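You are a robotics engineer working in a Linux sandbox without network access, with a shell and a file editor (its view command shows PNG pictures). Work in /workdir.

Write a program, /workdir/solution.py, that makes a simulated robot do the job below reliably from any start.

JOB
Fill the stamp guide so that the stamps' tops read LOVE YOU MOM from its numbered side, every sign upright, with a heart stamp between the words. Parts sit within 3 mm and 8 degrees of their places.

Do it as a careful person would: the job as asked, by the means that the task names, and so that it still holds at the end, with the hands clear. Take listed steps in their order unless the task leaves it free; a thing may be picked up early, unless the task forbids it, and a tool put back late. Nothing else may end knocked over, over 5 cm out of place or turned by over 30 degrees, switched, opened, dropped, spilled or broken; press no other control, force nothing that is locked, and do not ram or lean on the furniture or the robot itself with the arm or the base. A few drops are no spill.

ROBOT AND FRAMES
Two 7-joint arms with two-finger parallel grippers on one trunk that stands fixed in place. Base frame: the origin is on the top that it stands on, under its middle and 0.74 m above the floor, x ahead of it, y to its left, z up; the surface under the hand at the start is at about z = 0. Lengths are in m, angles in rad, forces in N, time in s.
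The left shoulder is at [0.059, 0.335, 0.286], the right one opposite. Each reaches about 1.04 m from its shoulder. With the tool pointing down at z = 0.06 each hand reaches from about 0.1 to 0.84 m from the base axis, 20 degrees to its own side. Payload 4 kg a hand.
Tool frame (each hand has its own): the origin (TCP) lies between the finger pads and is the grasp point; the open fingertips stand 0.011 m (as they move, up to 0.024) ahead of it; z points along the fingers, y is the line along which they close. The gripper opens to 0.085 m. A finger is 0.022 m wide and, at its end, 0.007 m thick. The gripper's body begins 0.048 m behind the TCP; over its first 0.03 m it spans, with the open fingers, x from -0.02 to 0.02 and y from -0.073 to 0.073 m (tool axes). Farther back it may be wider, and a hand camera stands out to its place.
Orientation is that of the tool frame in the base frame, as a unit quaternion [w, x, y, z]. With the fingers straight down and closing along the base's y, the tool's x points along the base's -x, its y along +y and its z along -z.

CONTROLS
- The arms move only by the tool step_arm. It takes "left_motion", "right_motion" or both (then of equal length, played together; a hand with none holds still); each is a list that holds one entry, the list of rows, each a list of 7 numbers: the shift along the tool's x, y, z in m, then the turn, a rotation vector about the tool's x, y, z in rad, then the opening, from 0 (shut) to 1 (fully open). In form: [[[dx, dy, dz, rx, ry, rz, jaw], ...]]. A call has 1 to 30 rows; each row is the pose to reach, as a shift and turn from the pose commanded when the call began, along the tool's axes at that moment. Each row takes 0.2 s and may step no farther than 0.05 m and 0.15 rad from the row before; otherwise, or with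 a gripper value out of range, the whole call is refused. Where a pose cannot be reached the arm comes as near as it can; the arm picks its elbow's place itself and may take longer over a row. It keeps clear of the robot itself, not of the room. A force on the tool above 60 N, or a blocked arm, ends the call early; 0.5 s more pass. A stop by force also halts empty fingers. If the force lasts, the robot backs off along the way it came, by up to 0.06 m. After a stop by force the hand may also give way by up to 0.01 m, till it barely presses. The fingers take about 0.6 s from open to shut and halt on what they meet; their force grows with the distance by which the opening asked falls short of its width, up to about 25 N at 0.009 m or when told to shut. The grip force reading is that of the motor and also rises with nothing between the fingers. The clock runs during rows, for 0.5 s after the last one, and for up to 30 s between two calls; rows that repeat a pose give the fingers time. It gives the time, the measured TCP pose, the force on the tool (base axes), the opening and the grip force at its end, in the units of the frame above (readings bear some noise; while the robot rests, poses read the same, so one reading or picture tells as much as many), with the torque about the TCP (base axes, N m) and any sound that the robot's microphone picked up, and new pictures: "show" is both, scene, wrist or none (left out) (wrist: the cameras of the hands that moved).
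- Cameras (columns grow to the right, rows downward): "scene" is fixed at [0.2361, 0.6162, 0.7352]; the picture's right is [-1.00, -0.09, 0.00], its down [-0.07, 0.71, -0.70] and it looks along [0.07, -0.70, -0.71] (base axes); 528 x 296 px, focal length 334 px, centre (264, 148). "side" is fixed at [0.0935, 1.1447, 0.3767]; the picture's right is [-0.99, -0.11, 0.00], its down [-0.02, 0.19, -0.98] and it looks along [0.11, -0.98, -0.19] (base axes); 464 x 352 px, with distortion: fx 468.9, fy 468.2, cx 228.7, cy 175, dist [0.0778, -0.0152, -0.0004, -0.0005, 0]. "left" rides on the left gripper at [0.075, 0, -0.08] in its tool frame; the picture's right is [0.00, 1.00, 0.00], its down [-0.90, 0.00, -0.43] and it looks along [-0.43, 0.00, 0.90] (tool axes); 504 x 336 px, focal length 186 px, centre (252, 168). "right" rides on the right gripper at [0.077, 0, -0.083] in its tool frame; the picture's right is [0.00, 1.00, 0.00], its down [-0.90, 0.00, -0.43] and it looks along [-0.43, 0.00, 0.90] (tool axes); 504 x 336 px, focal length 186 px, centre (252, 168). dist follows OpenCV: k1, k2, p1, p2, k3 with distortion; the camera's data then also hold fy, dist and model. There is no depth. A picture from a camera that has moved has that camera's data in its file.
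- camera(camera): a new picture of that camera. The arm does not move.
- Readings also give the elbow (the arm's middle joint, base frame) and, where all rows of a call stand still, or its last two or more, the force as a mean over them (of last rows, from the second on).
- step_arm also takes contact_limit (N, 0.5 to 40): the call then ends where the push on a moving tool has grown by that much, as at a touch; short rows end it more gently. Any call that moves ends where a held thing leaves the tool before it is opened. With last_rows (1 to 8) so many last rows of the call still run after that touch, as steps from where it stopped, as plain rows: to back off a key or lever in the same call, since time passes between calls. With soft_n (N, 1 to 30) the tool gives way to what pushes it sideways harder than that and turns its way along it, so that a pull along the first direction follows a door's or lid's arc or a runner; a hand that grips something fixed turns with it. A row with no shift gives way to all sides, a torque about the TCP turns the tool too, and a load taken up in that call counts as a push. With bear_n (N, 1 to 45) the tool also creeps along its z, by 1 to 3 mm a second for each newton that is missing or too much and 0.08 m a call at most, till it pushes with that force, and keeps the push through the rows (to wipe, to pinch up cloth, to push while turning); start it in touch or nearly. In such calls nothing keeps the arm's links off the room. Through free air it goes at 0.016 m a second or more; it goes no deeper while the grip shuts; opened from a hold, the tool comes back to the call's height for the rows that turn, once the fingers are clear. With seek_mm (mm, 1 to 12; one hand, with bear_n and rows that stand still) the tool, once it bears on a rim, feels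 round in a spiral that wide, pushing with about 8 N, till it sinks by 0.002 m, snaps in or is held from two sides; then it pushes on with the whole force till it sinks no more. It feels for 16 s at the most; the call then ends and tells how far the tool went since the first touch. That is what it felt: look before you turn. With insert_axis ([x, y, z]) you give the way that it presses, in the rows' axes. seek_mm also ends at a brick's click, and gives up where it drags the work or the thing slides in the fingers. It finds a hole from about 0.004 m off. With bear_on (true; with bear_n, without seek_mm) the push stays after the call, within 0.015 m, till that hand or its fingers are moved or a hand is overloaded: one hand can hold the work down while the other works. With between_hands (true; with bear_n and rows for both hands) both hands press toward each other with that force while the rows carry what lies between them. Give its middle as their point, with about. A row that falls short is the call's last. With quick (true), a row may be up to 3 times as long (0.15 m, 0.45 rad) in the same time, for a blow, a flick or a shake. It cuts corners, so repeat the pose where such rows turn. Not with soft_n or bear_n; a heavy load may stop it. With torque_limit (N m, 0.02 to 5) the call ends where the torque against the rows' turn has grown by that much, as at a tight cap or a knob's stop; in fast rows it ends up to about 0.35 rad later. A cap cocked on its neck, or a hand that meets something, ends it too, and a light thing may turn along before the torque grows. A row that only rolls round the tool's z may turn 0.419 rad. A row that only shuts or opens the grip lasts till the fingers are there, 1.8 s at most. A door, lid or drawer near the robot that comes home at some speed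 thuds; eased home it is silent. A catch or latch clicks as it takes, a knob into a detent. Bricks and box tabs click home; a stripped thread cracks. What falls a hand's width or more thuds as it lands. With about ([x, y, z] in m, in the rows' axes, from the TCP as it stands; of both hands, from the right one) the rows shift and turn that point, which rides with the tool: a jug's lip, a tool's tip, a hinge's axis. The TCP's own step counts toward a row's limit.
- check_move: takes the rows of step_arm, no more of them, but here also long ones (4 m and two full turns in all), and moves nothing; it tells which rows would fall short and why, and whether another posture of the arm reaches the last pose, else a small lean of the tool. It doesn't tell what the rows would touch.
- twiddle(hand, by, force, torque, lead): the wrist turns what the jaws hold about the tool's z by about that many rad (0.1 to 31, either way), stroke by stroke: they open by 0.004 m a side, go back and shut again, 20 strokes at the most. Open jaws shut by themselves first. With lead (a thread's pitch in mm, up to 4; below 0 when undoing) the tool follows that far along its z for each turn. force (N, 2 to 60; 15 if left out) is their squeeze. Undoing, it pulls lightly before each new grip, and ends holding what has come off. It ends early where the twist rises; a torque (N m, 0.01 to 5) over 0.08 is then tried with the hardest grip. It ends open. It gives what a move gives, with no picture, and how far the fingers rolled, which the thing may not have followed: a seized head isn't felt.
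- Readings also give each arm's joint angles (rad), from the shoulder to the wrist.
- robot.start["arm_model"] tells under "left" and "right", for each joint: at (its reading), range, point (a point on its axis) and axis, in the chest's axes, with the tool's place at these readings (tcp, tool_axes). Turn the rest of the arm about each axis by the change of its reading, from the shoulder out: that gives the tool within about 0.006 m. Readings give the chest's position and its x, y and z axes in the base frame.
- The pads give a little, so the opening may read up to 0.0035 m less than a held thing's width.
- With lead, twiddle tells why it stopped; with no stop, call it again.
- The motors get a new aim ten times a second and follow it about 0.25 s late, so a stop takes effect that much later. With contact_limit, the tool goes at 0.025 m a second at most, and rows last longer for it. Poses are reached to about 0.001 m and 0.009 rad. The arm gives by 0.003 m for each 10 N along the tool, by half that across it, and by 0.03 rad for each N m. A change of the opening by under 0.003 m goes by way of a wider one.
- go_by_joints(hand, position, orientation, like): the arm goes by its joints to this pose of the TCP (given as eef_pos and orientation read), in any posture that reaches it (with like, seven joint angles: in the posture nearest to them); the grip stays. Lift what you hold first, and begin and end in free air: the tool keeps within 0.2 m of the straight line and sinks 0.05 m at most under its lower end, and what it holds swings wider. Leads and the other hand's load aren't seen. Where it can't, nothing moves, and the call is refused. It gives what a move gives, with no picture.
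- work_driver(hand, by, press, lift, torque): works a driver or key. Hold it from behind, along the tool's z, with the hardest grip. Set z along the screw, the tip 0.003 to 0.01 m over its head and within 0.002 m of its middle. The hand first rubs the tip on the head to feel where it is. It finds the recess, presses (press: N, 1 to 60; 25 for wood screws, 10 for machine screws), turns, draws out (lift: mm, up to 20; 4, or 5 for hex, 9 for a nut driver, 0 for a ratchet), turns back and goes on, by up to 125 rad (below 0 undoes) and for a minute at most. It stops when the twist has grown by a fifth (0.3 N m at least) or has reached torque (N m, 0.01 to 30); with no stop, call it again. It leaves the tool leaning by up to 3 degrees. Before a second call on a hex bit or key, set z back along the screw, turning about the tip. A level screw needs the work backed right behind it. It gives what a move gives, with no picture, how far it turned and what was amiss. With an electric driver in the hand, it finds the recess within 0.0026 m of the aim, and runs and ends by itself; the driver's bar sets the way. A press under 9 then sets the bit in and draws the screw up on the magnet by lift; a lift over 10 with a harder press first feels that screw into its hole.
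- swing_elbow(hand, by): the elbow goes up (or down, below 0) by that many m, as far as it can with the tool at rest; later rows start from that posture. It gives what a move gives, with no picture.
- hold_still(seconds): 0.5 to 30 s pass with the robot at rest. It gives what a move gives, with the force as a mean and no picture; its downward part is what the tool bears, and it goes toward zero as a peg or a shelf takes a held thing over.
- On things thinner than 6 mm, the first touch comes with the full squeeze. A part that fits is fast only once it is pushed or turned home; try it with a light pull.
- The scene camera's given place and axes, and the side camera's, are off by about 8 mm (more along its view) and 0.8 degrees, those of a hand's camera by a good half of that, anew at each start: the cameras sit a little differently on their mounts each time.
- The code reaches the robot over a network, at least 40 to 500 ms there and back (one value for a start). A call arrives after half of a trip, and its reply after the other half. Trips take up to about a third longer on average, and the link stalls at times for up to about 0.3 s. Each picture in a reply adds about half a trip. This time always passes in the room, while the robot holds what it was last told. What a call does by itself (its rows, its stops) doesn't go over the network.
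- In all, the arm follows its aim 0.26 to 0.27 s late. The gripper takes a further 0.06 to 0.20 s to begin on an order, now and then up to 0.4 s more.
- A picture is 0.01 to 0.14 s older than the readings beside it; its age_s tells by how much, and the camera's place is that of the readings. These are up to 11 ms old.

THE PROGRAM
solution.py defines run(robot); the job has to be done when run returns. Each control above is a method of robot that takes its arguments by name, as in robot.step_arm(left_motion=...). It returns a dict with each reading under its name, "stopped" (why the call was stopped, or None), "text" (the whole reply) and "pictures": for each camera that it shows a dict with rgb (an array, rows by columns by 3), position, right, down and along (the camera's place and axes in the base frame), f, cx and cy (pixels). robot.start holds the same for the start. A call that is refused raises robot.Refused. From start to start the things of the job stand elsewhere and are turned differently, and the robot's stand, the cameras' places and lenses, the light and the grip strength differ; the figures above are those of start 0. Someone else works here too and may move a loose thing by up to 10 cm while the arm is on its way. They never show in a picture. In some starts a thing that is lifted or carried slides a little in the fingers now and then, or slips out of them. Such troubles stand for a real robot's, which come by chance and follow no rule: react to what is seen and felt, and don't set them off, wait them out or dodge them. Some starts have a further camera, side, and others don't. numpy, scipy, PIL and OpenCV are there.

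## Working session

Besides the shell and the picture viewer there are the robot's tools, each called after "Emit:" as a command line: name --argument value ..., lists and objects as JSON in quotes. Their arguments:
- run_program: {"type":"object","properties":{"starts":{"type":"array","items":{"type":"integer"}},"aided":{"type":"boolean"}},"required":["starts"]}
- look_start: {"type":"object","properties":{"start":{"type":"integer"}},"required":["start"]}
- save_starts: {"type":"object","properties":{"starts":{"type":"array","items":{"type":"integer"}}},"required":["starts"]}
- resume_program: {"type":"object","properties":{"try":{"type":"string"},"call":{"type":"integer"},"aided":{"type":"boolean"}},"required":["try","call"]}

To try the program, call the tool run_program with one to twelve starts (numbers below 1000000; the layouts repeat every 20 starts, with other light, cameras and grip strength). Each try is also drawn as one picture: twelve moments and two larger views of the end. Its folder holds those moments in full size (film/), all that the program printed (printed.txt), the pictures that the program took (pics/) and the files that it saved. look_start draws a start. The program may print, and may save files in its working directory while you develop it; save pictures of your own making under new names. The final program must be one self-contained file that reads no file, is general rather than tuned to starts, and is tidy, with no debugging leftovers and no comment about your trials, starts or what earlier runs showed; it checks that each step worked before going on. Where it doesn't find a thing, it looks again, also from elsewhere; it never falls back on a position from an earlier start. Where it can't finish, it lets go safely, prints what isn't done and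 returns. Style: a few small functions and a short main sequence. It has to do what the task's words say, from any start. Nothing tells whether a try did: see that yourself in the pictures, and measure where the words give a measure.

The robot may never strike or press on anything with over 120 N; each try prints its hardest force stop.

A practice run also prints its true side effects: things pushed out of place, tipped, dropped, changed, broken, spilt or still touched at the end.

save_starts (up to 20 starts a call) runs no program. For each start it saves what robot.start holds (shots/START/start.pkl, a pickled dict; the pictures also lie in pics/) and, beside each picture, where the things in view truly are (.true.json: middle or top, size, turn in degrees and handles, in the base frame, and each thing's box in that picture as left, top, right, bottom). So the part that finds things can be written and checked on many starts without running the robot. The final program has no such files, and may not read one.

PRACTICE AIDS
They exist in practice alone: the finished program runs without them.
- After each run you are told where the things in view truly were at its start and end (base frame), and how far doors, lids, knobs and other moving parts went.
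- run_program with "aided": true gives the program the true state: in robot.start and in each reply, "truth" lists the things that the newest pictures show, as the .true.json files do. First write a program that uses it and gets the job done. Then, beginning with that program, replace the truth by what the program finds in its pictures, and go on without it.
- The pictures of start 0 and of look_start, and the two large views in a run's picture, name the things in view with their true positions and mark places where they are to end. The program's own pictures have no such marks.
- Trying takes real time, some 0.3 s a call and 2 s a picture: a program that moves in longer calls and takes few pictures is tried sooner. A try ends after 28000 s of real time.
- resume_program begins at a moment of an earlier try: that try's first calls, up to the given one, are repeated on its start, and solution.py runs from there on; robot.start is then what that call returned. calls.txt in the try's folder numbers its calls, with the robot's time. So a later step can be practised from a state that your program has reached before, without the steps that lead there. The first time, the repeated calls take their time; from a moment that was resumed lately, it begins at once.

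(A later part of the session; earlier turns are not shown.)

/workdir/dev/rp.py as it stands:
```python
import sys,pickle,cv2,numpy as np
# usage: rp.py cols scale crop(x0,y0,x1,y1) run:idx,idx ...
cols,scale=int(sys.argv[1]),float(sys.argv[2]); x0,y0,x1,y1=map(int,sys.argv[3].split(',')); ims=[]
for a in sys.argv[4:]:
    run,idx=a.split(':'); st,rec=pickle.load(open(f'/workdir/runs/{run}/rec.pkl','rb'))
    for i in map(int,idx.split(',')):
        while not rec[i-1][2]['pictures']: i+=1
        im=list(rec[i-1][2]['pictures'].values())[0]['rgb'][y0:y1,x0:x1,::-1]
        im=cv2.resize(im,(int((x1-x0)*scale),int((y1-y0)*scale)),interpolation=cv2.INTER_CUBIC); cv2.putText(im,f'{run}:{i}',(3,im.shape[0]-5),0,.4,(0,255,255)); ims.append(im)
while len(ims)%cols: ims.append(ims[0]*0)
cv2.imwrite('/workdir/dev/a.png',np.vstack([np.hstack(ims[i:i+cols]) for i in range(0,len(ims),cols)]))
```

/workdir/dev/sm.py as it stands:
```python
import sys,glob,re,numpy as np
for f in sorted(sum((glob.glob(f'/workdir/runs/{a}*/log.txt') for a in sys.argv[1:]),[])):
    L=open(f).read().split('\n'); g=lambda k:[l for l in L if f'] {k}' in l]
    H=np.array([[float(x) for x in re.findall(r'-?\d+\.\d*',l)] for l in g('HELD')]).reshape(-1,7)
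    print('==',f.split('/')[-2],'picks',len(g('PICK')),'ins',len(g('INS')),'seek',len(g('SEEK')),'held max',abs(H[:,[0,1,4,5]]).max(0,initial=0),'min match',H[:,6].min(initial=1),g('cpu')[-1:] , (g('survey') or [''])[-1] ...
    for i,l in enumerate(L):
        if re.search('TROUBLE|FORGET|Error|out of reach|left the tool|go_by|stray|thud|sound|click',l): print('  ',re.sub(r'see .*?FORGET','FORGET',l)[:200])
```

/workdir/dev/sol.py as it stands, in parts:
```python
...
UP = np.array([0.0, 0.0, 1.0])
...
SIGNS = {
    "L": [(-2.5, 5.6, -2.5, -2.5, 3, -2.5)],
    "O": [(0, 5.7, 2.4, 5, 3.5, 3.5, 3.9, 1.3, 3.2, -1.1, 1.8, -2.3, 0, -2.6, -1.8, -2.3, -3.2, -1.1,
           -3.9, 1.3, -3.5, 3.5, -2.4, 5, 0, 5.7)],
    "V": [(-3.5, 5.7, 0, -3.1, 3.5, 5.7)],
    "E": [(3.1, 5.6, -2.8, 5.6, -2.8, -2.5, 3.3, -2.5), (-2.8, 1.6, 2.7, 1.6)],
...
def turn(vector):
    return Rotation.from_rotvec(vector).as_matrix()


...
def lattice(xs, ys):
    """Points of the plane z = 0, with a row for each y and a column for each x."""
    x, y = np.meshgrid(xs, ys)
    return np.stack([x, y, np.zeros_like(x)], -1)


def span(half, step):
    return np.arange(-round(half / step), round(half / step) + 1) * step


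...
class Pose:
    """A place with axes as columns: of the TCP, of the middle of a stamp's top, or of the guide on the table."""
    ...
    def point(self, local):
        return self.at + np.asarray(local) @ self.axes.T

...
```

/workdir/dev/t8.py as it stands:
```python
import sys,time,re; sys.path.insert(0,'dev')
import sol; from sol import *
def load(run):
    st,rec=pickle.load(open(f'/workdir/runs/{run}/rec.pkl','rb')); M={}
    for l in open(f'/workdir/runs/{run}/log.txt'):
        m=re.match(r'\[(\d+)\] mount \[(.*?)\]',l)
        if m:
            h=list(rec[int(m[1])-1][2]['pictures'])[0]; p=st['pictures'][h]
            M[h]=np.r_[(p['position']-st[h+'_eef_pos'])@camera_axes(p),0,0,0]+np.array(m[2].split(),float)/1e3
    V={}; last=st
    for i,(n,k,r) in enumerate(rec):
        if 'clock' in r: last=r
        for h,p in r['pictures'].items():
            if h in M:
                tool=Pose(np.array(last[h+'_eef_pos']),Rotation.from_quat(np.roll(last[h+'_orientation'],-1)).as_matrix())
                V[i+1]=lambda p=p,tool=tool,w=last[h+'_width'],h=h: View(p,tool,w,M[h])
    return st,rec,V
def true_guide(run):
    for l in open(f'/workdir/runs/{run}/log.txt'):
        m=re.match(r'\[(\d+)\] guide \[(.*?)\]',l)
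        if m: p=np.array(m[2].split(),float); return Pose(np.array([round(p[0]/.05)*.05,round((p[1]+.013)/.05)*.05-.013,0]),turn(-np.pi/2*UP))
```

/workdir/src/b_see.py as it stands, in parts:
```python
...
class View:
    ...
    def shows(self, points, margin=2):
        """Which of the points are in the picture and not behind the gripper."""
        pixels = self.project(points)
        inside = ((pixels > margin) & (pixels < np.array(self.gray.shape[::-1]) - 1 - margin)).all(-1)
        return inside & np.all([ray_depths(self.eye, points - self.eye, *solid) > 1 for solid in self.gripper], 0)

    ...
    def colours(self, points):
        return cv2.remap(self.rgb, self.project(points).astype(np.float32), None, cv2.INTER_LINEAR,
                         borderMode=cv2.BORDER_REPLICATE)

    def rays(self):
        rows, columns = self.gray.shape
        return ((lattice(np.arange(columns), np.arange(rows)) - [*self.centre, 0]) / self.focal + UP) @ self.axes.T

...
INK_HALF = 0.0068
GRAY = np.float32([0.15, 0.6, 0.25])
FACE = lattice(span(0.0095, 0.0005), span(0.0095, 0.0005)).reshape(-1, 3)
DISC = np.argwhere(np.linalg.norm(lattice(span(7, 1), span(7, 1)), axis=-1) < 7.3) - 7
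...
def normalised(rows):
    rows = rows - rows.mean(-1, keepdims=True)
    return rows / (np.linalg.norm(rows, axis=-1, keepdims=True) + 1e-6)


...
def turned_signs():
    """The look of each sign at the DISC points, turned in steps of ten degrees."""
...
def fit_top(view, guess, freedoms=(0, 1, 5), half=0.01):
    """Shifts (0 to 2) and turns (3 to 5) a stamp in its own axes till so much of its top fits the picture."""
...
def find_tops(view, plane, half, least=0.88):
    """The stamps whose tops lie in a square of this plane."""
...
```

Emit:
run_program --starts '[3,5,6,7,8,9]' --aided true

```text
start 3: the program ran to its end; ended at 1284 s after 509 calls; force stops 0; side effects: none; picture: runs/009_start3/film.png
truly, at the start (base frame, m): letter stamp middle [0.43, 0.177, 0.027], turned 90.0 degrees; letter stamp middle [0.31, -0.203, 0.027], turned -87.0 degrees; letter stamp middle [0.43, 0.287, 0.027], turned 83.0 degrees; letter stamp middle [0.43, -0.203, 0.027], turned -84.0 degrees; heart stamp middle [0.37, 0.177, 0.027], turned -90.0 degrees; letter stamp middle [0.43, -0.313, 0.027], turned -174.0 degrees; letter stamp middle [0.31, 0.287, 0.027], turned 100.0 degrees; letter stamp middle [0.31, -0.313, 0.027], turned -6.0 degrees; heart stamp middle [0.425, 0.248, 0.027], turned -116.0 degrees; letter stamp middle [0.357, -0.275, 0.027], turned -50.0 degrees; letter stamp middle [0.37, 0.232, 0.027], turned 85.0 degrees; letter stamp middle [0.292, 0.195, 0.027], turned -118.0 degrees; letter n stamp middle [0.37, 0.287, 0.027], turned -82.0 degrees; letter a stamp middle [0.31, 0.232, 0.027], turned 83.0 degrees; letter r stamp middle [0.37, -0.203, 0.027], turned 172.0 degrees; stamp guide middle [0.35, -0.013, 0.021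], turned -90.0 degrees
truly, at the end (base frame, m): letter stamp middle [0.35, 0.097, 0.039], turned -90.0 degrees; letter stamp middle [0.35, -0.023, 0.039], turned -90.0 degrees; letter stamp middle [0.35, 0.057, 0.039], turned -90.0 degrees; letter stamp middle [0.35, 0.037, 0.039], turned -90.0 degrees; heart stamp middle [0.35, 0.017, 0.039], turned -90.0 degrees; letter stamp middle [0.35, -0.003, 0.039], turned -90.0 degrees; letter stamp middle [0.35, -0.103, 0.039], turned -89.0 degrees; letter stamp middle [0.35, -0.043, 0.039], turned -89.0 degrees; heart stamp middle [0.35, -0.063, 0.039], turned -90.0 degrees; letter stamp middle [0.35, -0.083, 0.039], turned -90.0 degrees; letter stamp middle [0.35, 0.077, 0.039], turned -90.0 degrees; letter stamp middle [0.35, -0.123, 0.039], turned -90.0 degrees; letter s stamp middle [0.37, -0.313, 0.027], turned -97.0 degrees; letter n stamp middle [0.37, 0.287, 0.027], turned -82.0 degrees; letter t stamp middle [0.43, -0.258, 0.027], turned 3.0 degrees; pink t-shirt middle [0.326, 0.526, 0.032], its own corners (two of the hem, then the upper outer ends) [[0.241, 0.512, 0.002], [0.318, 0.53, 0.001], [0.374, 0.428, 0.001], [0.269, 0.6, 0.001]], the middle of its top edge [0.416, 0.499, 0.002], 20% lying open

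start 5: the program ran to its end; ended at 1265 s after 601 calls; force stops 0; side effects: none; picture: runs/009_start5/film.png
truly, at the start (base frame, m): letter stamp middle [0.43, 0.227, 0.027], turned 90.0 degrees; letter stamp middle [0.307, -0.166, 0.027], turned 131.0 degrees; letter stamp middle [0.43, 0.337, 0.027], turned 83.0 degrees; letter stamp middle [0.43, -0.153, 0.027], turned -84.0 degrees; heart stamp middle [0.37, 0.227, 0.027], turned -90.0 degrees; letter stamp middle [0.43, -0.263, 0.027], turned -174.0 degrees; letter stamp middle [0.31, 0.337, 0.027], turned 100.0 degrees; letter stamp middle [0.321, -0.248, 0.027], turned -113.0 degrees; heart stamp middle [0.43, 0.282, 0.027], turned -90.0 degrees; letter stamp middle [0.386, -0.212, 0.027], turned 137.0 degrees; letter stamp middle [0.37, 0.282, 0.027], turned 85.0 degrees; letter stamp middle [0.31, 0.227, 0.027], turned 6.0 degrees; letter n stamp middle [0.37, 0.337, 0.027], turned -82.0 degrees; letter r stamp middle [0.37, -0.153, 0.027], turned 172.0 degrees; letter t stamp middle [0.43, -0.208, 0.027], turned 3.0 degrees; letter a stamp middle [0.31, 0.282, 0.027], turned 83.0 degrees
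truly, at the end (base frame, m): letter stamp middle [0.35, 0.147, 0.039], turned -90.0 degrees; letter stamp middle [0.35, 0.027, 0.039], turned -90.0 degrees; letter stamp middle [0.35, 0.107, 0.039], turned -90.0 degrees; letter stamp middle [0.35, 0.087, 0.039], turned -90.0 degrees; heart stamp middle [0.35, 0.067, 0.039], turned -90.0 degrees; letter stamp middle [0.35, 0.047, 0.039], turned -90.0 degrees; letter stamp middle [0.31, 0.337, 0.027], turned 100.0 degrees; letter stamp middle [0.309, -0.154, 0.027], turned -140.0 degrees; heart stamp middle [0.43, 0.282, 0.027], turned -90.0 degrees; letter stamp middle [0.386, -0.212, 0.027], turned 137.0 degrees; letter stamp middle [0.35, 0.127, 0.039], turned -90.0 degrees; letter stamp middle [0.31, 0.227, 0.027], turned 6.0 degrees; letter d stamp middle [0.31, -0.208, 0.027], turned 89.0 degrees; letter r stamp middle [0.37, -0.153, 0.027], turned 172.0 degrees; letter s stamp middle [0.37, -0.263, 0.027], turned -97.0 degrees; letter t stamp middle [0.43, -0.208, 0.027], turned 3.0 degrees
~~~~~~~~~^^^^^^^^^^^^^^^^^^^^^^^^^^^^^^^^^^^^^^^^^^^^^^^^^^^^^^^^^^^^^^^^^
  File "solution.py", line 1061, in f
    if len(_REC) > globals().get("CALL_CAP", 600): raise RuntimeError("call cap")
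                                                   ^^^^^^^^^^^^^^^^^^^^^^^^^^^^^^
RuntimeError: call cap

start 6: the program ran to its end; ended at 531 s after 182 calls; force stops 0; side effects: none; picture: runs/009_start6/film.png
truly, at the start (base frame, m): letter stamp middle [0.43, 0.177, 0.027], turned 90.0 degrees; letter stamp middle [0.31, -0.203, 0.027], turned -87.0 degrees; letter stamp middle [0.43, 0.287, 0.027], turned 83.0 degrees; letter stamp middle [0.43, -0.203, 0.027], turned -84.0 degrees; heart stamp middle [0.37, 0.177, 0.027], turned -90.0 degrees; letter stamp middle [0.43, -0.313, 0.027], turned -174.0 degrees; letter stamp middle [0.31, 0.287, 0.027], turned 100.0 degrees; letter stamp middle [0.31, -0.313, 0.027], turned -6.0 degrees; heart stamp middle [0.43, 0.232, 0.027], turned -90.0 degrees; letter stamp middle [0.37, -0.258, 0.027], turned -3.0 degrees; letter stamp middle [0.38, 0.244, 0.027], turned -38.0 degrees; letter stamp middle [0.31, 0.177, 0.027], turned 6.0 degrees; letter t stamp middle [0.43, -0.258, 0.027], turned 3.0 degrees; letter r stamp middle [0.37, -0.203, 0.027], turned 172.0 degrees; letter s stamp middle [0.37, -0.313, 0.027], turned -97.0 degrees; letter n stamp middle [0.37, 0.287, 0.027], turned -82.0 degrees
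truly, at the end (base frame, m): letter stamp middle [0.35, 0.098, 0.039], turned -90.0 degrees; letter stamp middle [0.35, -0.023, 0.039], turned -90.0 degrees; letter stamp middle [0.35, 0.058, 0.039], turned -90.0 degrees; letter stamp middle [0.35, 0.037, 0.039], turned -90.0 degrees; heart stamp middle [0.35, 0.017, 0.039], turned -90.0 degrees; letter stamp middle [0.35, -0.003, 0.039], turned -90.0 degrees; letter stamp middle [0.31, 0.287, 0.027], turned 100.0 degrees; letter stamp middle [0.31, -0.313, 0.027], turned -6.0 degrees; heart stamp middle [0.43, 0.232, 0.027], turned -90.0 degrees; letter stamp middle [0.37, -0.258, 0.027], turned -3.0 degrees; letter stamp middle [0.35, 0.077, 0.039], turned -90.0 degrees; letter stamp middle [0.31, 0.177, 0.027], turned 6.0 degrees; letter d stamp middle [0.31, -0.258, 0.027], turned 89.0 degrees; letter s stamp middle [0.37, -0.313, 0.027], turned -97.0 degrees; letter r stamp middle [0.37, -0.203, 0.027], turned 172.0 degrees; letter t stamp middle [0.43, -0.258, 0.027], turned 3.0 degrees
 902, in pick_up
    bench.note(hand.look())
    ~~~~~~~~~~^^^^^^^^^^^^^
  File "solution.py", line 680, in note
    found = find_standing(view, self.guide)
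  File "solution.py", line 345, in find_standing
    stamp = max(fits, key=lambda fit: fit.match)
ValueError: max() iterable argument is empty

start 7: the program ran to its end; ended at 1337 s after 601 calls; force stops 0; side effects: none; picture: runs/009_start7/film.png
truly, at the start (base frame, m): letter stamp middle [0.38, 0.277, 0.027], turned 90.0 degrees; letter stamp middle [0.26, -0.103, 0.027], turned -87.0 degrees; letter stamp middle [0.38, 0.387, 0.027], turned 83.0 degrees; letter stamp middle [0.386, -0.084, 0.027], turned 18.0 degrees; heart stamp middle [0.32, 0.277, 0.027], turned -90.0 degrees; letter stamp middle [0.387, -0.198, 0.027], turned -37.0 degrees; letter stamp middle [0.26, 0.387, 0.027], turned 100.0 degrees; letter stamp middle [0.273, -0.199, 0.027], turned 139.0 degrees; heart stamp middle [0.368, 0.33, 0.027], turned 172.0 degrees; letter stamp middle [0.32, -0.158, 0.027], turned -3.0 degrees; letter stamp middle [0.32, 0.332, 0.027], turned 85.0 degrees; letter stamp middle [0.26, 0.277, 0.027], turned 6.0 degrees; letter r stamp middle [0.32, -0.103, 0.027], turned 172.0 degrees; stamp guide middle [0.3, 0.087, 0.021], turned -90.0 degrees; letter t stamp middle [0.38, -0.158, 0.027], turned 3.0 degrees; letter stamp project board middle [0.3, 0.087, 0.004], turned -90.0 degrees
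truly, at the end (base frame, m): letter stamp middle [0.299, 0.196, 0.039], turned -90.0 degrees; letter stamp middle [0.299, 0.076, 0.039], turned -90.0 degrees; letter stamp middle [0.3, 0.157, 0.039], turned -90.0 degrees; letter stamp middle [0.299, 0.136, 0.039], turned -90.0 degrees; heart stamp middle [0.299, 0.116, 0.039], turned -90.0 degrees; letter stamp middle [0.3, 0.096, 0.039], turned -90.0 degrees; letter stamp middle [0.358, 0.346, 0.027], turned 104.0 degrees; letter stamp middle [0.3, 0.056, 0.039], turned -90.0 degrees; heart stamp middle [0.299, 0.037, 0.039], turned -90.0 degrees; letter stamp middle [0.299, 0.017, 0.039], turned -90.0 degrees; letter stamp middle [0.299, 0.176, 0.039], turned -90.0 degrees; letter stamp middle [0.26, 0.277, 0.027], turned 6.0 degrees; letter n stamp middle [0.32, 0.387, 0.027], turned -82.0 degrees; letter a stamp middle [0.26, 0.332, 0.027], turned 83.0 degrees; stamp guide middle [0.299, 0.086, 0.021], turned -90.0 degrees; letter stamp project board middle [0.3, 0.087, 0.004], turned -90.0 degrees
~~~~~~~~~^^^^^^^^^^^^^^^^^^^^^^^^^^^^^^^^^^^^^^^^^^^^^^^^^^^^^^^^^^^^^^^^^
  File "solution.py", line 1061, in f
    if len(_REC) > globals().get("CALL_CAP", 600): raise RuntimeError("call cap")
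                                                   ^^^^^^^^^^^^^^^^^^^^^^^^^^^^^^
RuntimeError: call cap

start 8: the program ran to its end; ended at 708 s after 279 calls; force stops 0; side effects: none; picture: runs/009_start8/film.png
truly, at the start (base frame, m): letter stamp middle [0.38, 0.227, 0.027], turned 90.0 degrees; letter stamp middle [0.26, -0.153, 0.027], turned -87.0 degrees; letter stamp middle [0.38, 0.337, 0.027], turned 83.0 degrees; letter stamp middle [0.398, -0.158, 0.027], turned 92.0 degrees; heart stamp middle [0.32, 0.227, 0.027], turned -90.0 degrees; letter stamp middle [0.396, -0.264, 0.027], turned 83.0 degrees; letter stamp middle [0.26, 0.337, 0.027], turned 100.0 degrees; letter stamp middle [0.275, -0.28, 0.027], turned 154.0 degrees; heart stamp middle [0.38, 0.282, 0.027], turned -90.0 degrees; letter stamp middle [0.32, -0.208, 0.027], turned -3.0 degrees; letter stamp middle [0.32, 0.282, 0.027], turned 85.0 degrees; letter stamp middle [0.26, 0.227, 0.027], turned 6.0 degrees; letter n stamp middle [0.32, 0.337, 0.027], turned -82.0 degrees; letter a stamp middle [0.26, 0.282, 0.027], turned 83.0 degrees; letter r stamp middle [0.32, -0.153, 0.027], turned 172.0 degrees; letter t stamp middle [0.38, -0.208, 0.027], turned 3.0 degrees
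truly, at the end (base frame, m): letter stamp middle [0.3, 0.147, 0.039], turned -90.0 degrees; letter stamp middle [0.3, 0.027, 0.039], turned -90.0 degrees; letter stamp middle [0.3, 0.107, 0.039], turned -90.0 degrees; letter stamp middle [0.3, 0.087, 0.039], turned -90.0 degrees; heart stamp middle [0.3, 0.067, 0.039], turned -90.0 degrees; letter stamp middle [0.3, 0.048, 0.039], turned -90.0 degrees; letter stamp middle [0.3, -0.053, 0.039], turned -90.0 degrees; letter stamp middle [0.3, 0.007, 0.039], turned -90.0 degrees; heart stamp middle [0.3, -0.013, 0.039], turned -90.0 degrees; letter stamp middle [0.3, -0.032, 0.039], turned -90.0 degrees; letter stamp middle [0.3, 0.127, 0.039], turned -90.0 degrees; letter stamp middle [0.3, -0.073, 0.039], turned -90.0 degrees; letter n stamp middle [0.32, 0.337, 0.027], turned -82.0 degrees; letter s stamp middle [0.32, -0.263, 0.027], turned -97.0 degrees; letter t stamp middle [0.38, -0.208, 0.027], turned 3.0 degrees; letter a stamp middle [0.26, 0.282, 0.027], turned 83.0 degrees

start 9: the program ran to its end; ended at 1576 s after 601 calls; force stops 0; side effects: ls stamp1 is still touched; picture: runs/009_start9/film.png
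truly, at the start (base frame, m): letter stamp middle [0.38, 0.177, 0.027], turned 90.0 degrees; letter stamp middle [0.26, -0.203, 0.027], turned -87.0 degrees; letter stamp middle [0.38, 0.287, 0.027], turned 83.0 degrees; letter stamp middle [0.38, -0.203, 0.027], turned -84.0 degrees; heart stamp middle [0.32, 0.177, 0.027], turned -90.0 degrees; letter stamp middle [0.38, -0.313, 0.027], turned -174.0 degrees; letter stamp middle [0.26, 0.287, 0.027], turned 100.0 degrees; letter stamp middle [0.26, -0.313, 0.027], turned -6.0 degrees; heart stamp middle [0.38, 0.232, 0.027], turned -90.0 degrees; letter stamp middle [0.312, -0.267, 0.027], turned 88.0 degrees; letter stamp middle [0.33, 0.238, 0.027], turned 119.0 degrees; letter stamp middle [0.252, 0.165, 0.027], turned 61.0 degrees; letter t stamp middle [0.38, -0.258, 0.027], turned 3.0 degrees; letter n stamp middle [0.32, 0.287, 0.027], turned -82.0 degrees; letter a stamp middle [0.26, 0.232, 0.027], turned 83.0 degrees; letter r stamp middle [0.32, -0.203, 0.027], turned 172.0 degrees
truly, at the end (base frame, m): letter stamp middle [0.3, 0.097, 0.039], turned -90.0 degrees; letter stamp middle [0.379, -0.202, 0.027], turned -57.0 degrees; letter stamp middle [0.3, 0.057, 0.039], turned -90.0 degrees; letter stamp middle [0.3, 0.037, 0.039], turned -90.0 degrees; heart stamp middle [0.3, 0.017, 0.039], turned -90.0 degrees; letter stamp middle [0.26, 0.287, 0.027], turned 100.0 degrees; letter stamp middle [0.26, -0.313, 0.027], turned -6.0 degrees; heart stamp middle [0.38, 0.232, 0.027], turned -90.0 degrees; letter stamp middle [0.312, -0.267, 0.027], turned 88.0 degrees; letter stamp middle [0.3, 0.077, 0.039], turned -90.0 degrees; letter stamp middle [0.252, 0.165, 0.027], turned 61.0 degrees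; letter t stamp middle [0.38, -0.258, 0.027], turned 3.0 degrees; letter r stamp middle [0.32, -0.203, 0.027], turned 172.0 degrees; letter s stamp middle [0.32, -0.313, 0.027], turned -97.0 degrees; letter d stamp middle [0.26, -0.258, 0.027], turned 89.0 degrees; stamp guide middle [0.3, -0.013, 0.021], turned -90.0 degrees
~~~~~~~~~^^^^^^^^^^^^^^^^^^^^^^^^^^^^^^^^^^^^^^^^^^^^^^^^^^^^^^^^^^^^^^^^^
  File "solution.py", line 1061, in f
    if len(_REC) > globals().get("CALL_CAP", 600): raise RuntimeError("call cap")
                                                   ^^^^^^^^^^^^^^^^^^^^^^^^^^^^^^
RuntimeError: call cap
```

```bash
cd /workdir; cat /tmp/bash_jobs.1000/d933b44132ba/stdout | cut -c1-150; python3 dev/sm.py 009
```

```text
393
== 009_start3 picks 29 ins 12 seek 0 held max [1.7224 0.4324 4.7    1.8   ] min match 0.9606 ['[509] cpu 311.0451'] [508] survey 18 TDRS*MMOEV*YUOOLAN
   [64] TROUBLE the stamp has slid in the fingers
   [123]   ## step_arm stopped in row 1 (right hand): the held thing left the tool; the commanded pose is now the measured one []
   [123] TROUBLE stopped in row 1 (right hand): the held thing left the tool; the commanded pose is now the measured one
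   [156] TROUBLE a stamp is no longer where it was
   [220] TROUBLE a stamp is no longer where it was
   [232]   FORGET *[ 0.349 -0.078  0.071]
   [446]   ## step_arm stopped in row 2 (left hand): the held thing left the tool; the commanded pose is now the measured one []
   [446] TROUBLE stopped in row 2 (left hand): the held thing left the tool; the commanded pose is now the measured one
   [457]   FORGET *[ 0.354 -0.107  0.058]
== 009_start5 picks 43 ins 7 seek 0 held max [1.1029 0.1992 1.7    0.9   ] min match 0.9734 ['[601] cpu 336.904'] [37] survey 18 YORTEUMSD*AO*VNLOM
       if len(_REC) > globals().get("CALL_CAP", 600): raise RuntimeError("call cap")
   RuntimeError: call cap
== 009_start6 picks 9 ins 7 seek 0 held max [1.0674 0.2639 3.9    1.1   ] min match 0.9612 ['[182] cpu 159.9101'] [62] survey 17 UTDYMREOS*AO*VMNO
   [46]   ## step_arm stopped in row 11 (left hand): the held thing left the tool; the commanded pose is now the measured one []
   [46] TROUBLE stopped in row 11 (left hand): the held thing left the tool; the commanded pose is now the measured one
   [62] stray [0.4125 0.1531 0.022 ] 0.8853
   [71]   FORGET L[0.37  0.253 0.046]
   [75] fit_stray flat [0.4002 0.1653 0.016  2.7909 1.5708 0.    ] 535.1158 free [0.4086 0.163  0.0285 2.0332 0.0134 0.4615] -40.6044 0.6152
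   ValueError: max() iterable argument is empty
== 009_start7 picks 41 ins 10 seek 2 held max [0.8059 0.2891 2.3    1.9   ] min match 0.9608 ['[601] cpu 414.5327'] [105] survey 18 TRYUEMOSDVO*AL*NMO
   [90] TROUBLE no loose stamp shows E
   [314]   FORGET *[0.302 0.238 0.046]
   [496]   FORGET *[0.304 0.239 0.046]
       if len(_REC) > globals().get("CALL_CAP", 600): raise RuntimeError("call cap")
   RuntimeError: call cap
== 009_start8 picks 15 ins 12 seek 0 held max [0.7758 0.1704 2.4    1.4   ] min match 0.9545 ['[279] cpu 164.2739'] [278] survey 19 TDRS*MOM*YOVEUOALN*
== 009_start9 picks 29 ins 6 seek 0 held max [0.3186 0.2171 2.     0.8   ] min match 0.9612 ['[601] cpu 491.3323'] [484] survey 18 TSDMOYUREVLO*AN*OM
   [71] TROUBLE a stamp is no longer where it was
   [94] TROUBLE a stamp is no longer where it was
   [117] TROUBLE a stamp is no longer where it was
   [140] TROUBLE a stamp is no longer where it was
   [163] TROUBLE a stamp is no longer where it was
   [187] TROUBLE a stamp is no longer where it was
   [210] TROUBLE a stamp is no longer where it was
   [233] TROUBLE a stamp is no longer where it was
   [257] TROUBLE a stamp is no longer where it was
   [280] TROUBLE a stamp is no longer where it was
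   [303] TROUBLE a stamp is no longer where it was
   [326] TROUBLE a stamp is no longer where it was
   [349] TROUBLE a stamp is no longer where it was
   [372] TROUBLE a stamp is no longer where it was
   [395] TROUBLE a stamp is no longer where it was
   [418] TROUBLE a stamp is no longer where it was
   [468] TROUBLE there is no room to grip a stamp
   [479]   FORGET *[0.302 0.014 0.058] FORGET *[ 0.302 -0.002  0.058] FORGET *[ 0.302 -0.019  0.058]
       if len(_REC) > globals().get("CALL_CAP", 600): raise RuntimeError("call cap")
   RuntimeError: call cap
```

```bash
cd /workdir; cat /tmp/bash_jobs.1000/d933b44132ba/stdout | cut -c1-110 | head -24; tail -4 /tmp/bash_jobs.1000/d933b44132ba/stderr; for r in 5 7; do grep PICK runs/009_start$r/log.txt | sed -n 8,17p | cut -c1-160; echo; done; grep -E "PICK|see|TROUBLE" runs/009_start9/log.txt | sed -n '11,16p' | cut -c1-200; grep -B2 "no longer" <(grep -E "PICK|see|TROUBLE" runs/009_start3/log.txt) | cut -c1-200; grep -E "see|survey" runs/009_start7/log.txt | sed -n 1,6p | cut -c1-250; sed -n '/^\[50\]/,/^\[80\]/p' runs/009_start6/log.txt | grep -v "  mv" | cut -c1-200
```

```text
393

real	9m43.275s
user	18m3.476s
sys	0m1.186s
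[145] PICK U [ 0.3208 -0.2479  0.046 ] -112.5868 right open 0.03 lean [ 0.   -0.    0.   -1.97] goal [ 0.3106 -0.1534  0.046 ]
[158] PICK U [ 0.3107 -0.1522  0.046 ] -142.6554 right open 0.03 lean [ 0.   -0.    0.   -2.49] goal [ 0.3106 -0.1534  0.046 ]
[171] PICK U [ 0.3093 -0.1535  0.046 ] -142.4839 right open 0.03 lean [ 0.   -0.    0.   -2.49] goal [ 0.3106 -0.1534  0.046 ]
[184] PICK U [ 0.3119 -0.1548  0.046 ] -142.4287 right open 0.03 lean [ 0.   -0.    0.   -2.49] goal [ 0.3106 -0.1534  0.046 ]
[197] PICK U [ 0.3115 -0.1525  0.046 ] -142.2742 right open 0.03 lean [ 0.   -0.    0.   -2.48] goal [ 0.3106 -0.1534  0.046 ]
[210] PICK U [ 0.3121 -0.1527  0.046 ] -142.3615 right open 0.03 lean [ 0.   -0.    0.   -2.48] goal [ 0.3106 -0.1534  0.046 ]
[223] PICK U [ 0.311  -0.1546  0.046 ] -142.3757 right open 0.03 lean [ 0.   -0.    0.   -2.48] goal [ 0.3106 -0.1534  0.046 ]
[236] PICK U [ 0.3097 -0.1533  0.046 ] -142.5359 right open 0.03 lean [ 0.   -0.    0.   -2.49] goal [ 0.3106 -0.1534  0.046 ]
[249] PICK U [ 0.3096 -0.1534  0.046 ] -142.5401 right open 0.03 lean [ 0.   -0.    0.   -2.49] goal [ 0.3106 -0.1534  0.046 ]
[262] PICK U [ 0.3095 -0.1533  0.046 ] -142.6468 right open 0.03 lean [ 0.   -0.    0.   -2.49] goal [ 0.3106 -0.1534  0.046 ]

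[164] PICK U [ 0.2731 -0.199   0.046 ] 139.0295 right open 0.03 lean [ 0.   -0.    0.    2.43] goal [0.2997 0.0562 0.058 ]
[179] PICK * [0.3678 0.33   0.046 ] 170.8742 left open 0.03 lean [ 0.   -0.    0.    2.98] goal [0.2998 0.0362 0.058 ]
[195] PICK M [ 0.3202 -0.1581  0.046 ] -2.8574 right open 0.03 lean [ 0.   -0.    0.   -0.05] goal [0.2998 0.0162 0.058 ]
[210] PICK O [0.2599 0.3872 0.046 ] 99.7352 left open 0.03 lean [-0.03  0.17  0.   -2.97] goal [0.3492 0.3463 0.046 ]
[223] PICK O [0.349  0.3468 0.046 ] 100.2771 left open 0.03 lean [ 0.   -0.    0.   -2.96] goal [0.3592 0.3464 0.046 ]
[236] PICK O [0.3604 0.3444 0.046 ] 100.8215 left open 0.03 lean [ 0.   -0.    0.   -2.95] goal [0.3592 0.3464 0.046 ]
[249] PICK O [0.3596 0.3459 0.046 ] 101.1263 left open 0.03 lean [ 0.   -0.    0.   -2.95] goal [0.3592 0.3464 0.046 ]
[262] PICK O [0.3588 0.3461 0.046 ] 101.0224 left open 0.03 lean [ 0.   -0.    0.   -2.95] goal [0.3592 0.3464 0.046 ]
[275] PICK O [0.3583 0.3452 0.046 ] 100.9052 left open 0.03 lean [ 0.   -0.    0.   -2.95] goal [0.3592 0.3464 0.046 ]
[288] PICK O [0.36   0.3467 0.046 ] 101.7116 left open 0.03 lean [ 0.   -0.    0.   -2.94] goal [0.3592 0.3464 0.046 ]

[68]   see *100 L99 O99NEW[0.3   0.077 0.058] M98
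[68] PICK V [0.3798 0.2872 0.046 ] 82.5166 left open 0.03 lean [ 0.  -0.   0.  -1.7] goal [0.3006 0.0567 0.058 ]
[71]   see *99 O98
[71] TROUBLE a stamp is no longer where it was
[80]   see *100 *100 A99 N99 M98 O99 V99NEW[0.38  0.287 0.046]
[82]   see *100 L98 O99 A99
[153] PICK * [ 0.3551 -0.005   0.058 ] 55.4965 right open 0.03 lean [ 0.   -0.    0.   -2.17] goal [0.3504 0.0169 0.058 ]
[156]   see E99 V99 L99 O99
[156] TROUBLE a stamp is no longer where it was
--
[217] PICK U [ 0.31   -0.3131  0.046 ] -5.0418 right open 0.03 lean [ 0.   -0.    0.    3.05] goal [ 0.3506 -0.0435  0.058 ]
[220]   see R99 M98 S98
[220] TROUBLE a stamp is no longer where it was
[30]   see L99NEW[0.379 0.277 0.046] *100NEW[0.319 0.277 0.046] *100NEW[0.368 0.33  0.046] A98NEW[0.26  0.332 0.046] N98NEW[0.32  0.387 0.046] V98NEW[0.38  0.387 0.046] O98NEW[0.319 0.332 0.046] M97NEW[0.259 0.277 0.046] O98NEW[0.26  0.387 0.046]
[32]   see A98 *100 O97
[34]   see 
[37]   see R97NEW[ 0.32  -0.103  0.046] D98NEW[ 0.26  -0.158  0.046] M97NEW[ 0.32  -0.158  0.046]
[39]   see R99 S98NEW[ 0.32  -0.213  0.046] D99 Y99NEW[ 0.387 -0.198  0.046] T97NEW[ 0.38  -0.158  0.046] O99NEW[ 0.26  -0.103  0.046] U99NEW[ 0.273 -0.199  0.046] M97
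[39] survey 17 RSDYTOUMA*OL*NVMO
[50] guide [ 0.3501 -0.0127  0.    ] -90.1278 len -0.12 res 0.08
[53]   see *100 *99 A98 V99 M96 N99 O99 O99
[55]   see *100 A98 O98
[57]   see 
[60]   see R98 M95 D97
[62]   see U98 T97 D98 Y99 M96 R98 E97 O99 S97
[62] survey 17 UTDYMREOS*AO*VMNO
[62] stray [0.4125 0.1531 0.022 ] 0.8853
[65]   see *100 L97NEW[0.409 0.163 0.046] *99 L91NEW[0.37  0.253 0.046]
[68]   see L98 *100
[71]   see *100 A98 *100 V98 L99 M97 O99 FORGET L[0.37  0.253 0.046]
[75]   see L99 A98 *100 M96 N97 O99
[75] fit_stray flat [0.4002 0.1653 0.016  2.7909 1.5708 0.    ] 535.1158 free [0.4086 0.163  0.0285 2.0332 0.0134 0.4615] -40.6044 0.6152
[75] PICK L [0.4091 0.1632 0.046 ] 53.2425 left open 0.023 lean [ 0.   -0.    0.    0.93] goal [0.3504 0.0973 0.058 ]
[78]   see *100 L98NEW[0.409 0.163 0.046] A99 M98
```

```bash
cd /workdir; grep -ho "\[[0-9]*\]   see.*" runs/009_start5/log.txt runs/009_start7/log.txt runs/009_start8/log.txt runs/009_start3/log.txt | grep -oE "^\[[0-9]+\]|\*9[0-7]NEW\[[^]]*\]" | grep -B1 NEW | grep -v '^--' | paste -s | cut -c1-700; python3 dev/rp.py 3 1.3 0,0,504,336 009_start9:71 009_start3:156,220 009_start6:65,55 009_start7:37
```

```text
[131]	*90NEW[0.354 0.006 0.058]	[193]	*90NEW[ 0.304 -0.008  0.058]	[301]	*94NEW[0.302 0.238 0.046]	[483]	*92NEW[0.304 0.239 0.046]	[221]	*91NEW[0.307 0.488 0.038]	[153]	*92NEW[ 0.355 -0.005  0.058]	[203]	*93NEW[ 0.349 -0.078  0.071]	[282]	*94NEW[ 0.354 -0.107  0.058]
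```

View /workdir/dev/a.png

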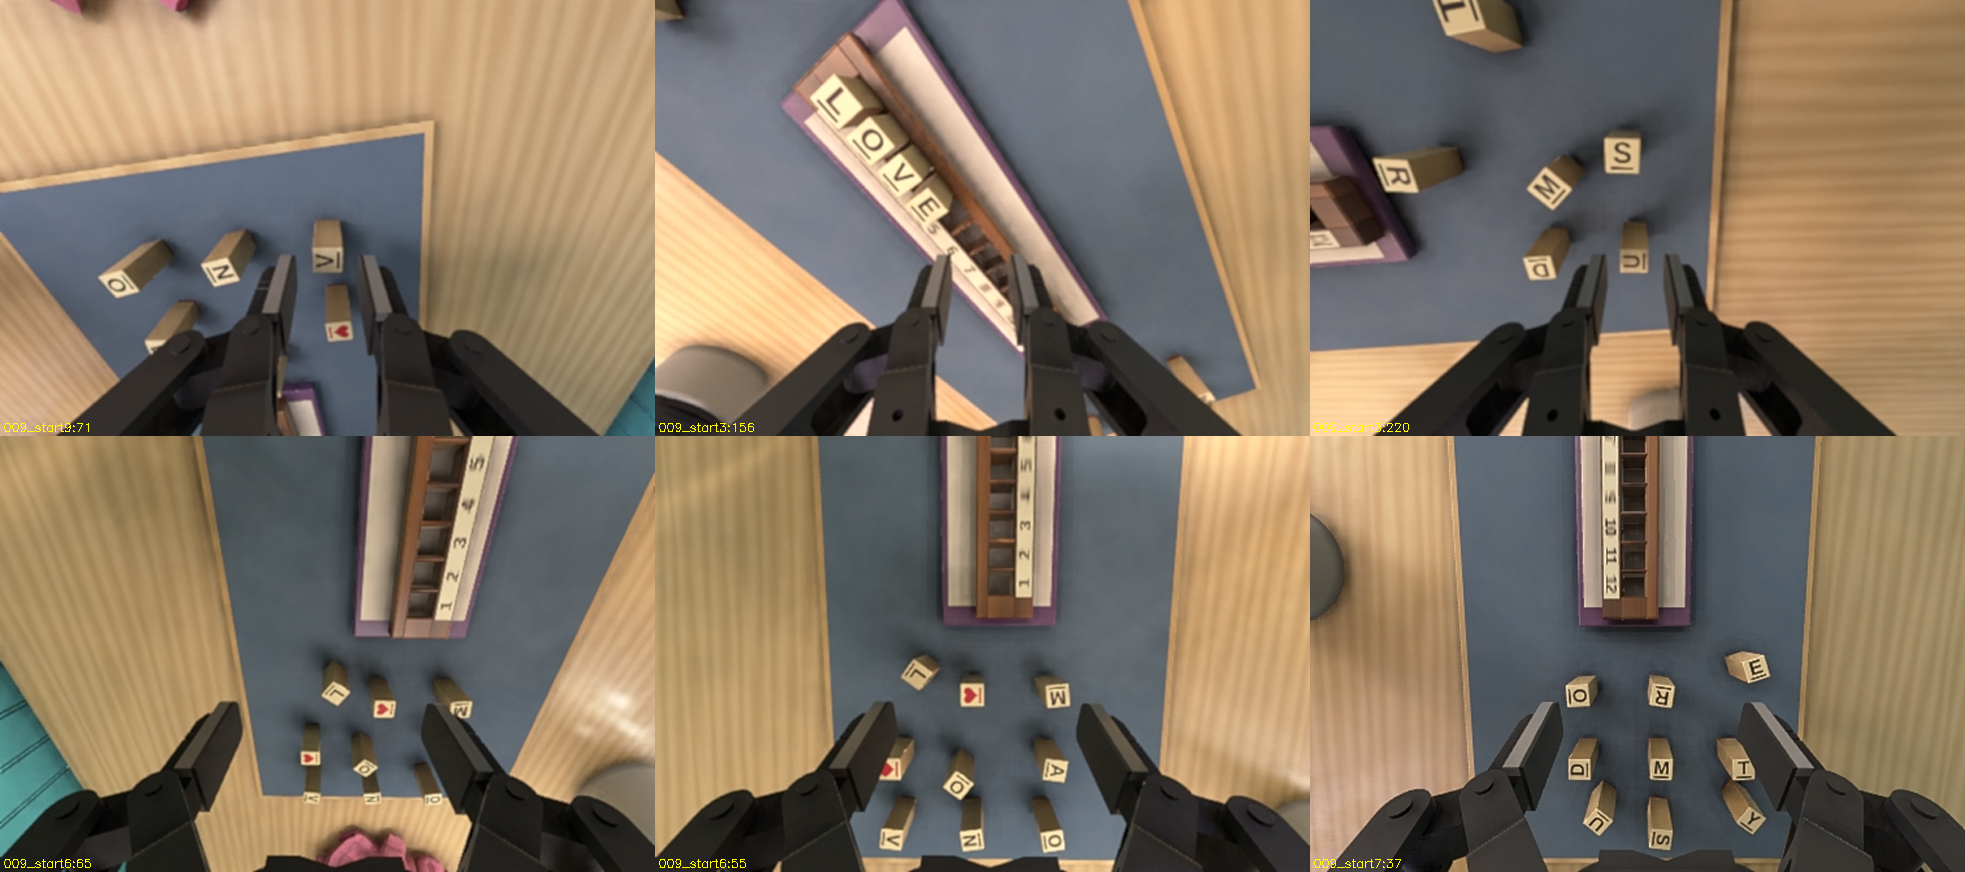

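```bash
cd /workdir && export OMP_NUM_THREADS=1 OPENBLAS_NUM_THREADS=1 && cat > dev/t16.py <<'E'
from t8 import *
ims=[]
for run,i,sg,x,y,yaw in (('009_start9',71,'V',.38,.287,83),('009_start3',220,'U',.31,-.313,-6),('009_start6',55,'L',.409,.163,53),('009_start7',37,'E',.386,-.084,18)):
    st,rec,V=load(run); v=V[i](); s=Pose(np.array([x,y,.046]),turn(np.radians(yaw)*UP),sg)
    p2=v.eye+(s.at-v.eye)*(.052-v.eye[2])/(s.at-v.eye)[2]
    gray=cv2.GaussianBlur(v.colours(p2+lattice(span(.04,.001),span(.04,.001)))@GRAY,(0,0),.5); blank = cv2.morphologyEx(gray, cv2.MORPH_CLOSE, np.ones((9, 9)))
    sc=max((normalised(gray[40+a+DISC[:,0],40+b+DISC[:,1]])@turned_signs().T).reshape(-1,36)[list(SIGNS).index(s.sign)].max() for a in range(-3,4) for b in range(-3,4))
    a,b,c=fit_top(v,s),fit_top(v,s,half=INK_HALF),fit_top(v,Pose(p2,s.axes,sg))
    print(run,sg,'score',sc,'contr',(cv2.blur(blank-gray,(11,11))/blank)[40,40],'shown',v.shows(s.point(.6*FACE)).mean(),a.match,a.dbg,b.match,c.match,np.round(c.dbg,2),[(t.sign,t.match) for t in find_tops(v,Pose(p2,np.eye(3)),.02,-1)])
    m=v.shows(v.eye+v.rays()*.5,0); im=np.uint8(v.rgb[...,::-1]).copy(); cv2.drawContours(im,cv2.findContours(np.uint8(~m),cv2.RETR_LIST,cv2.CHAIN_APPROX_NONE)[0],-1,(0,255,0)); ims.append(cv2.resize(im[140:],None,fx=1.8,fy=1.8))
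cv2.imwrite('dev/a.png',np.vstack([np.hstack(ims[:2]),np.hstack(ims[2:])]))
E
python3 dev/t16.py
```

```text
009_start9 V score 0.69908786 contr 0.086494595 shown 1.0 0.9332321003402343 (np.float64(0.6099212351259147), np.float64(-0.11902268793123237)) 0.9774176170712516 0.8965459699940994 [0.6  0.29] []
009_start3 U score 0.6917258 contr 0.10665979 shown 1.0 0.9254360874233171 (np.float64(0.5775390005295906), np.float64(-0.033483623827918675)) 0.9689388543713506 0.896869605998036 [0.54 0.23] []
009_start6 L score 0.92388666 contr 0.07925796 shown 0.9546351084812623 0.9133838469773147 (np.float64(0.6846082970732681), np.float64(-0.11752148585023545)) 0.9726689566926325 0.9117359162309936 [0.7  0.16] [('L', 0.3999337139252553)]
009_start7 E score 0.9520451 contr 0.17560841 shown 0.9204470742932281 0.8923618457427597 (np.float64(0.7895489055686428), np.float64(-0.94278977831577)) 0.9808714934330409 0.865869924042819 [ 0.85 -0.36] []
```

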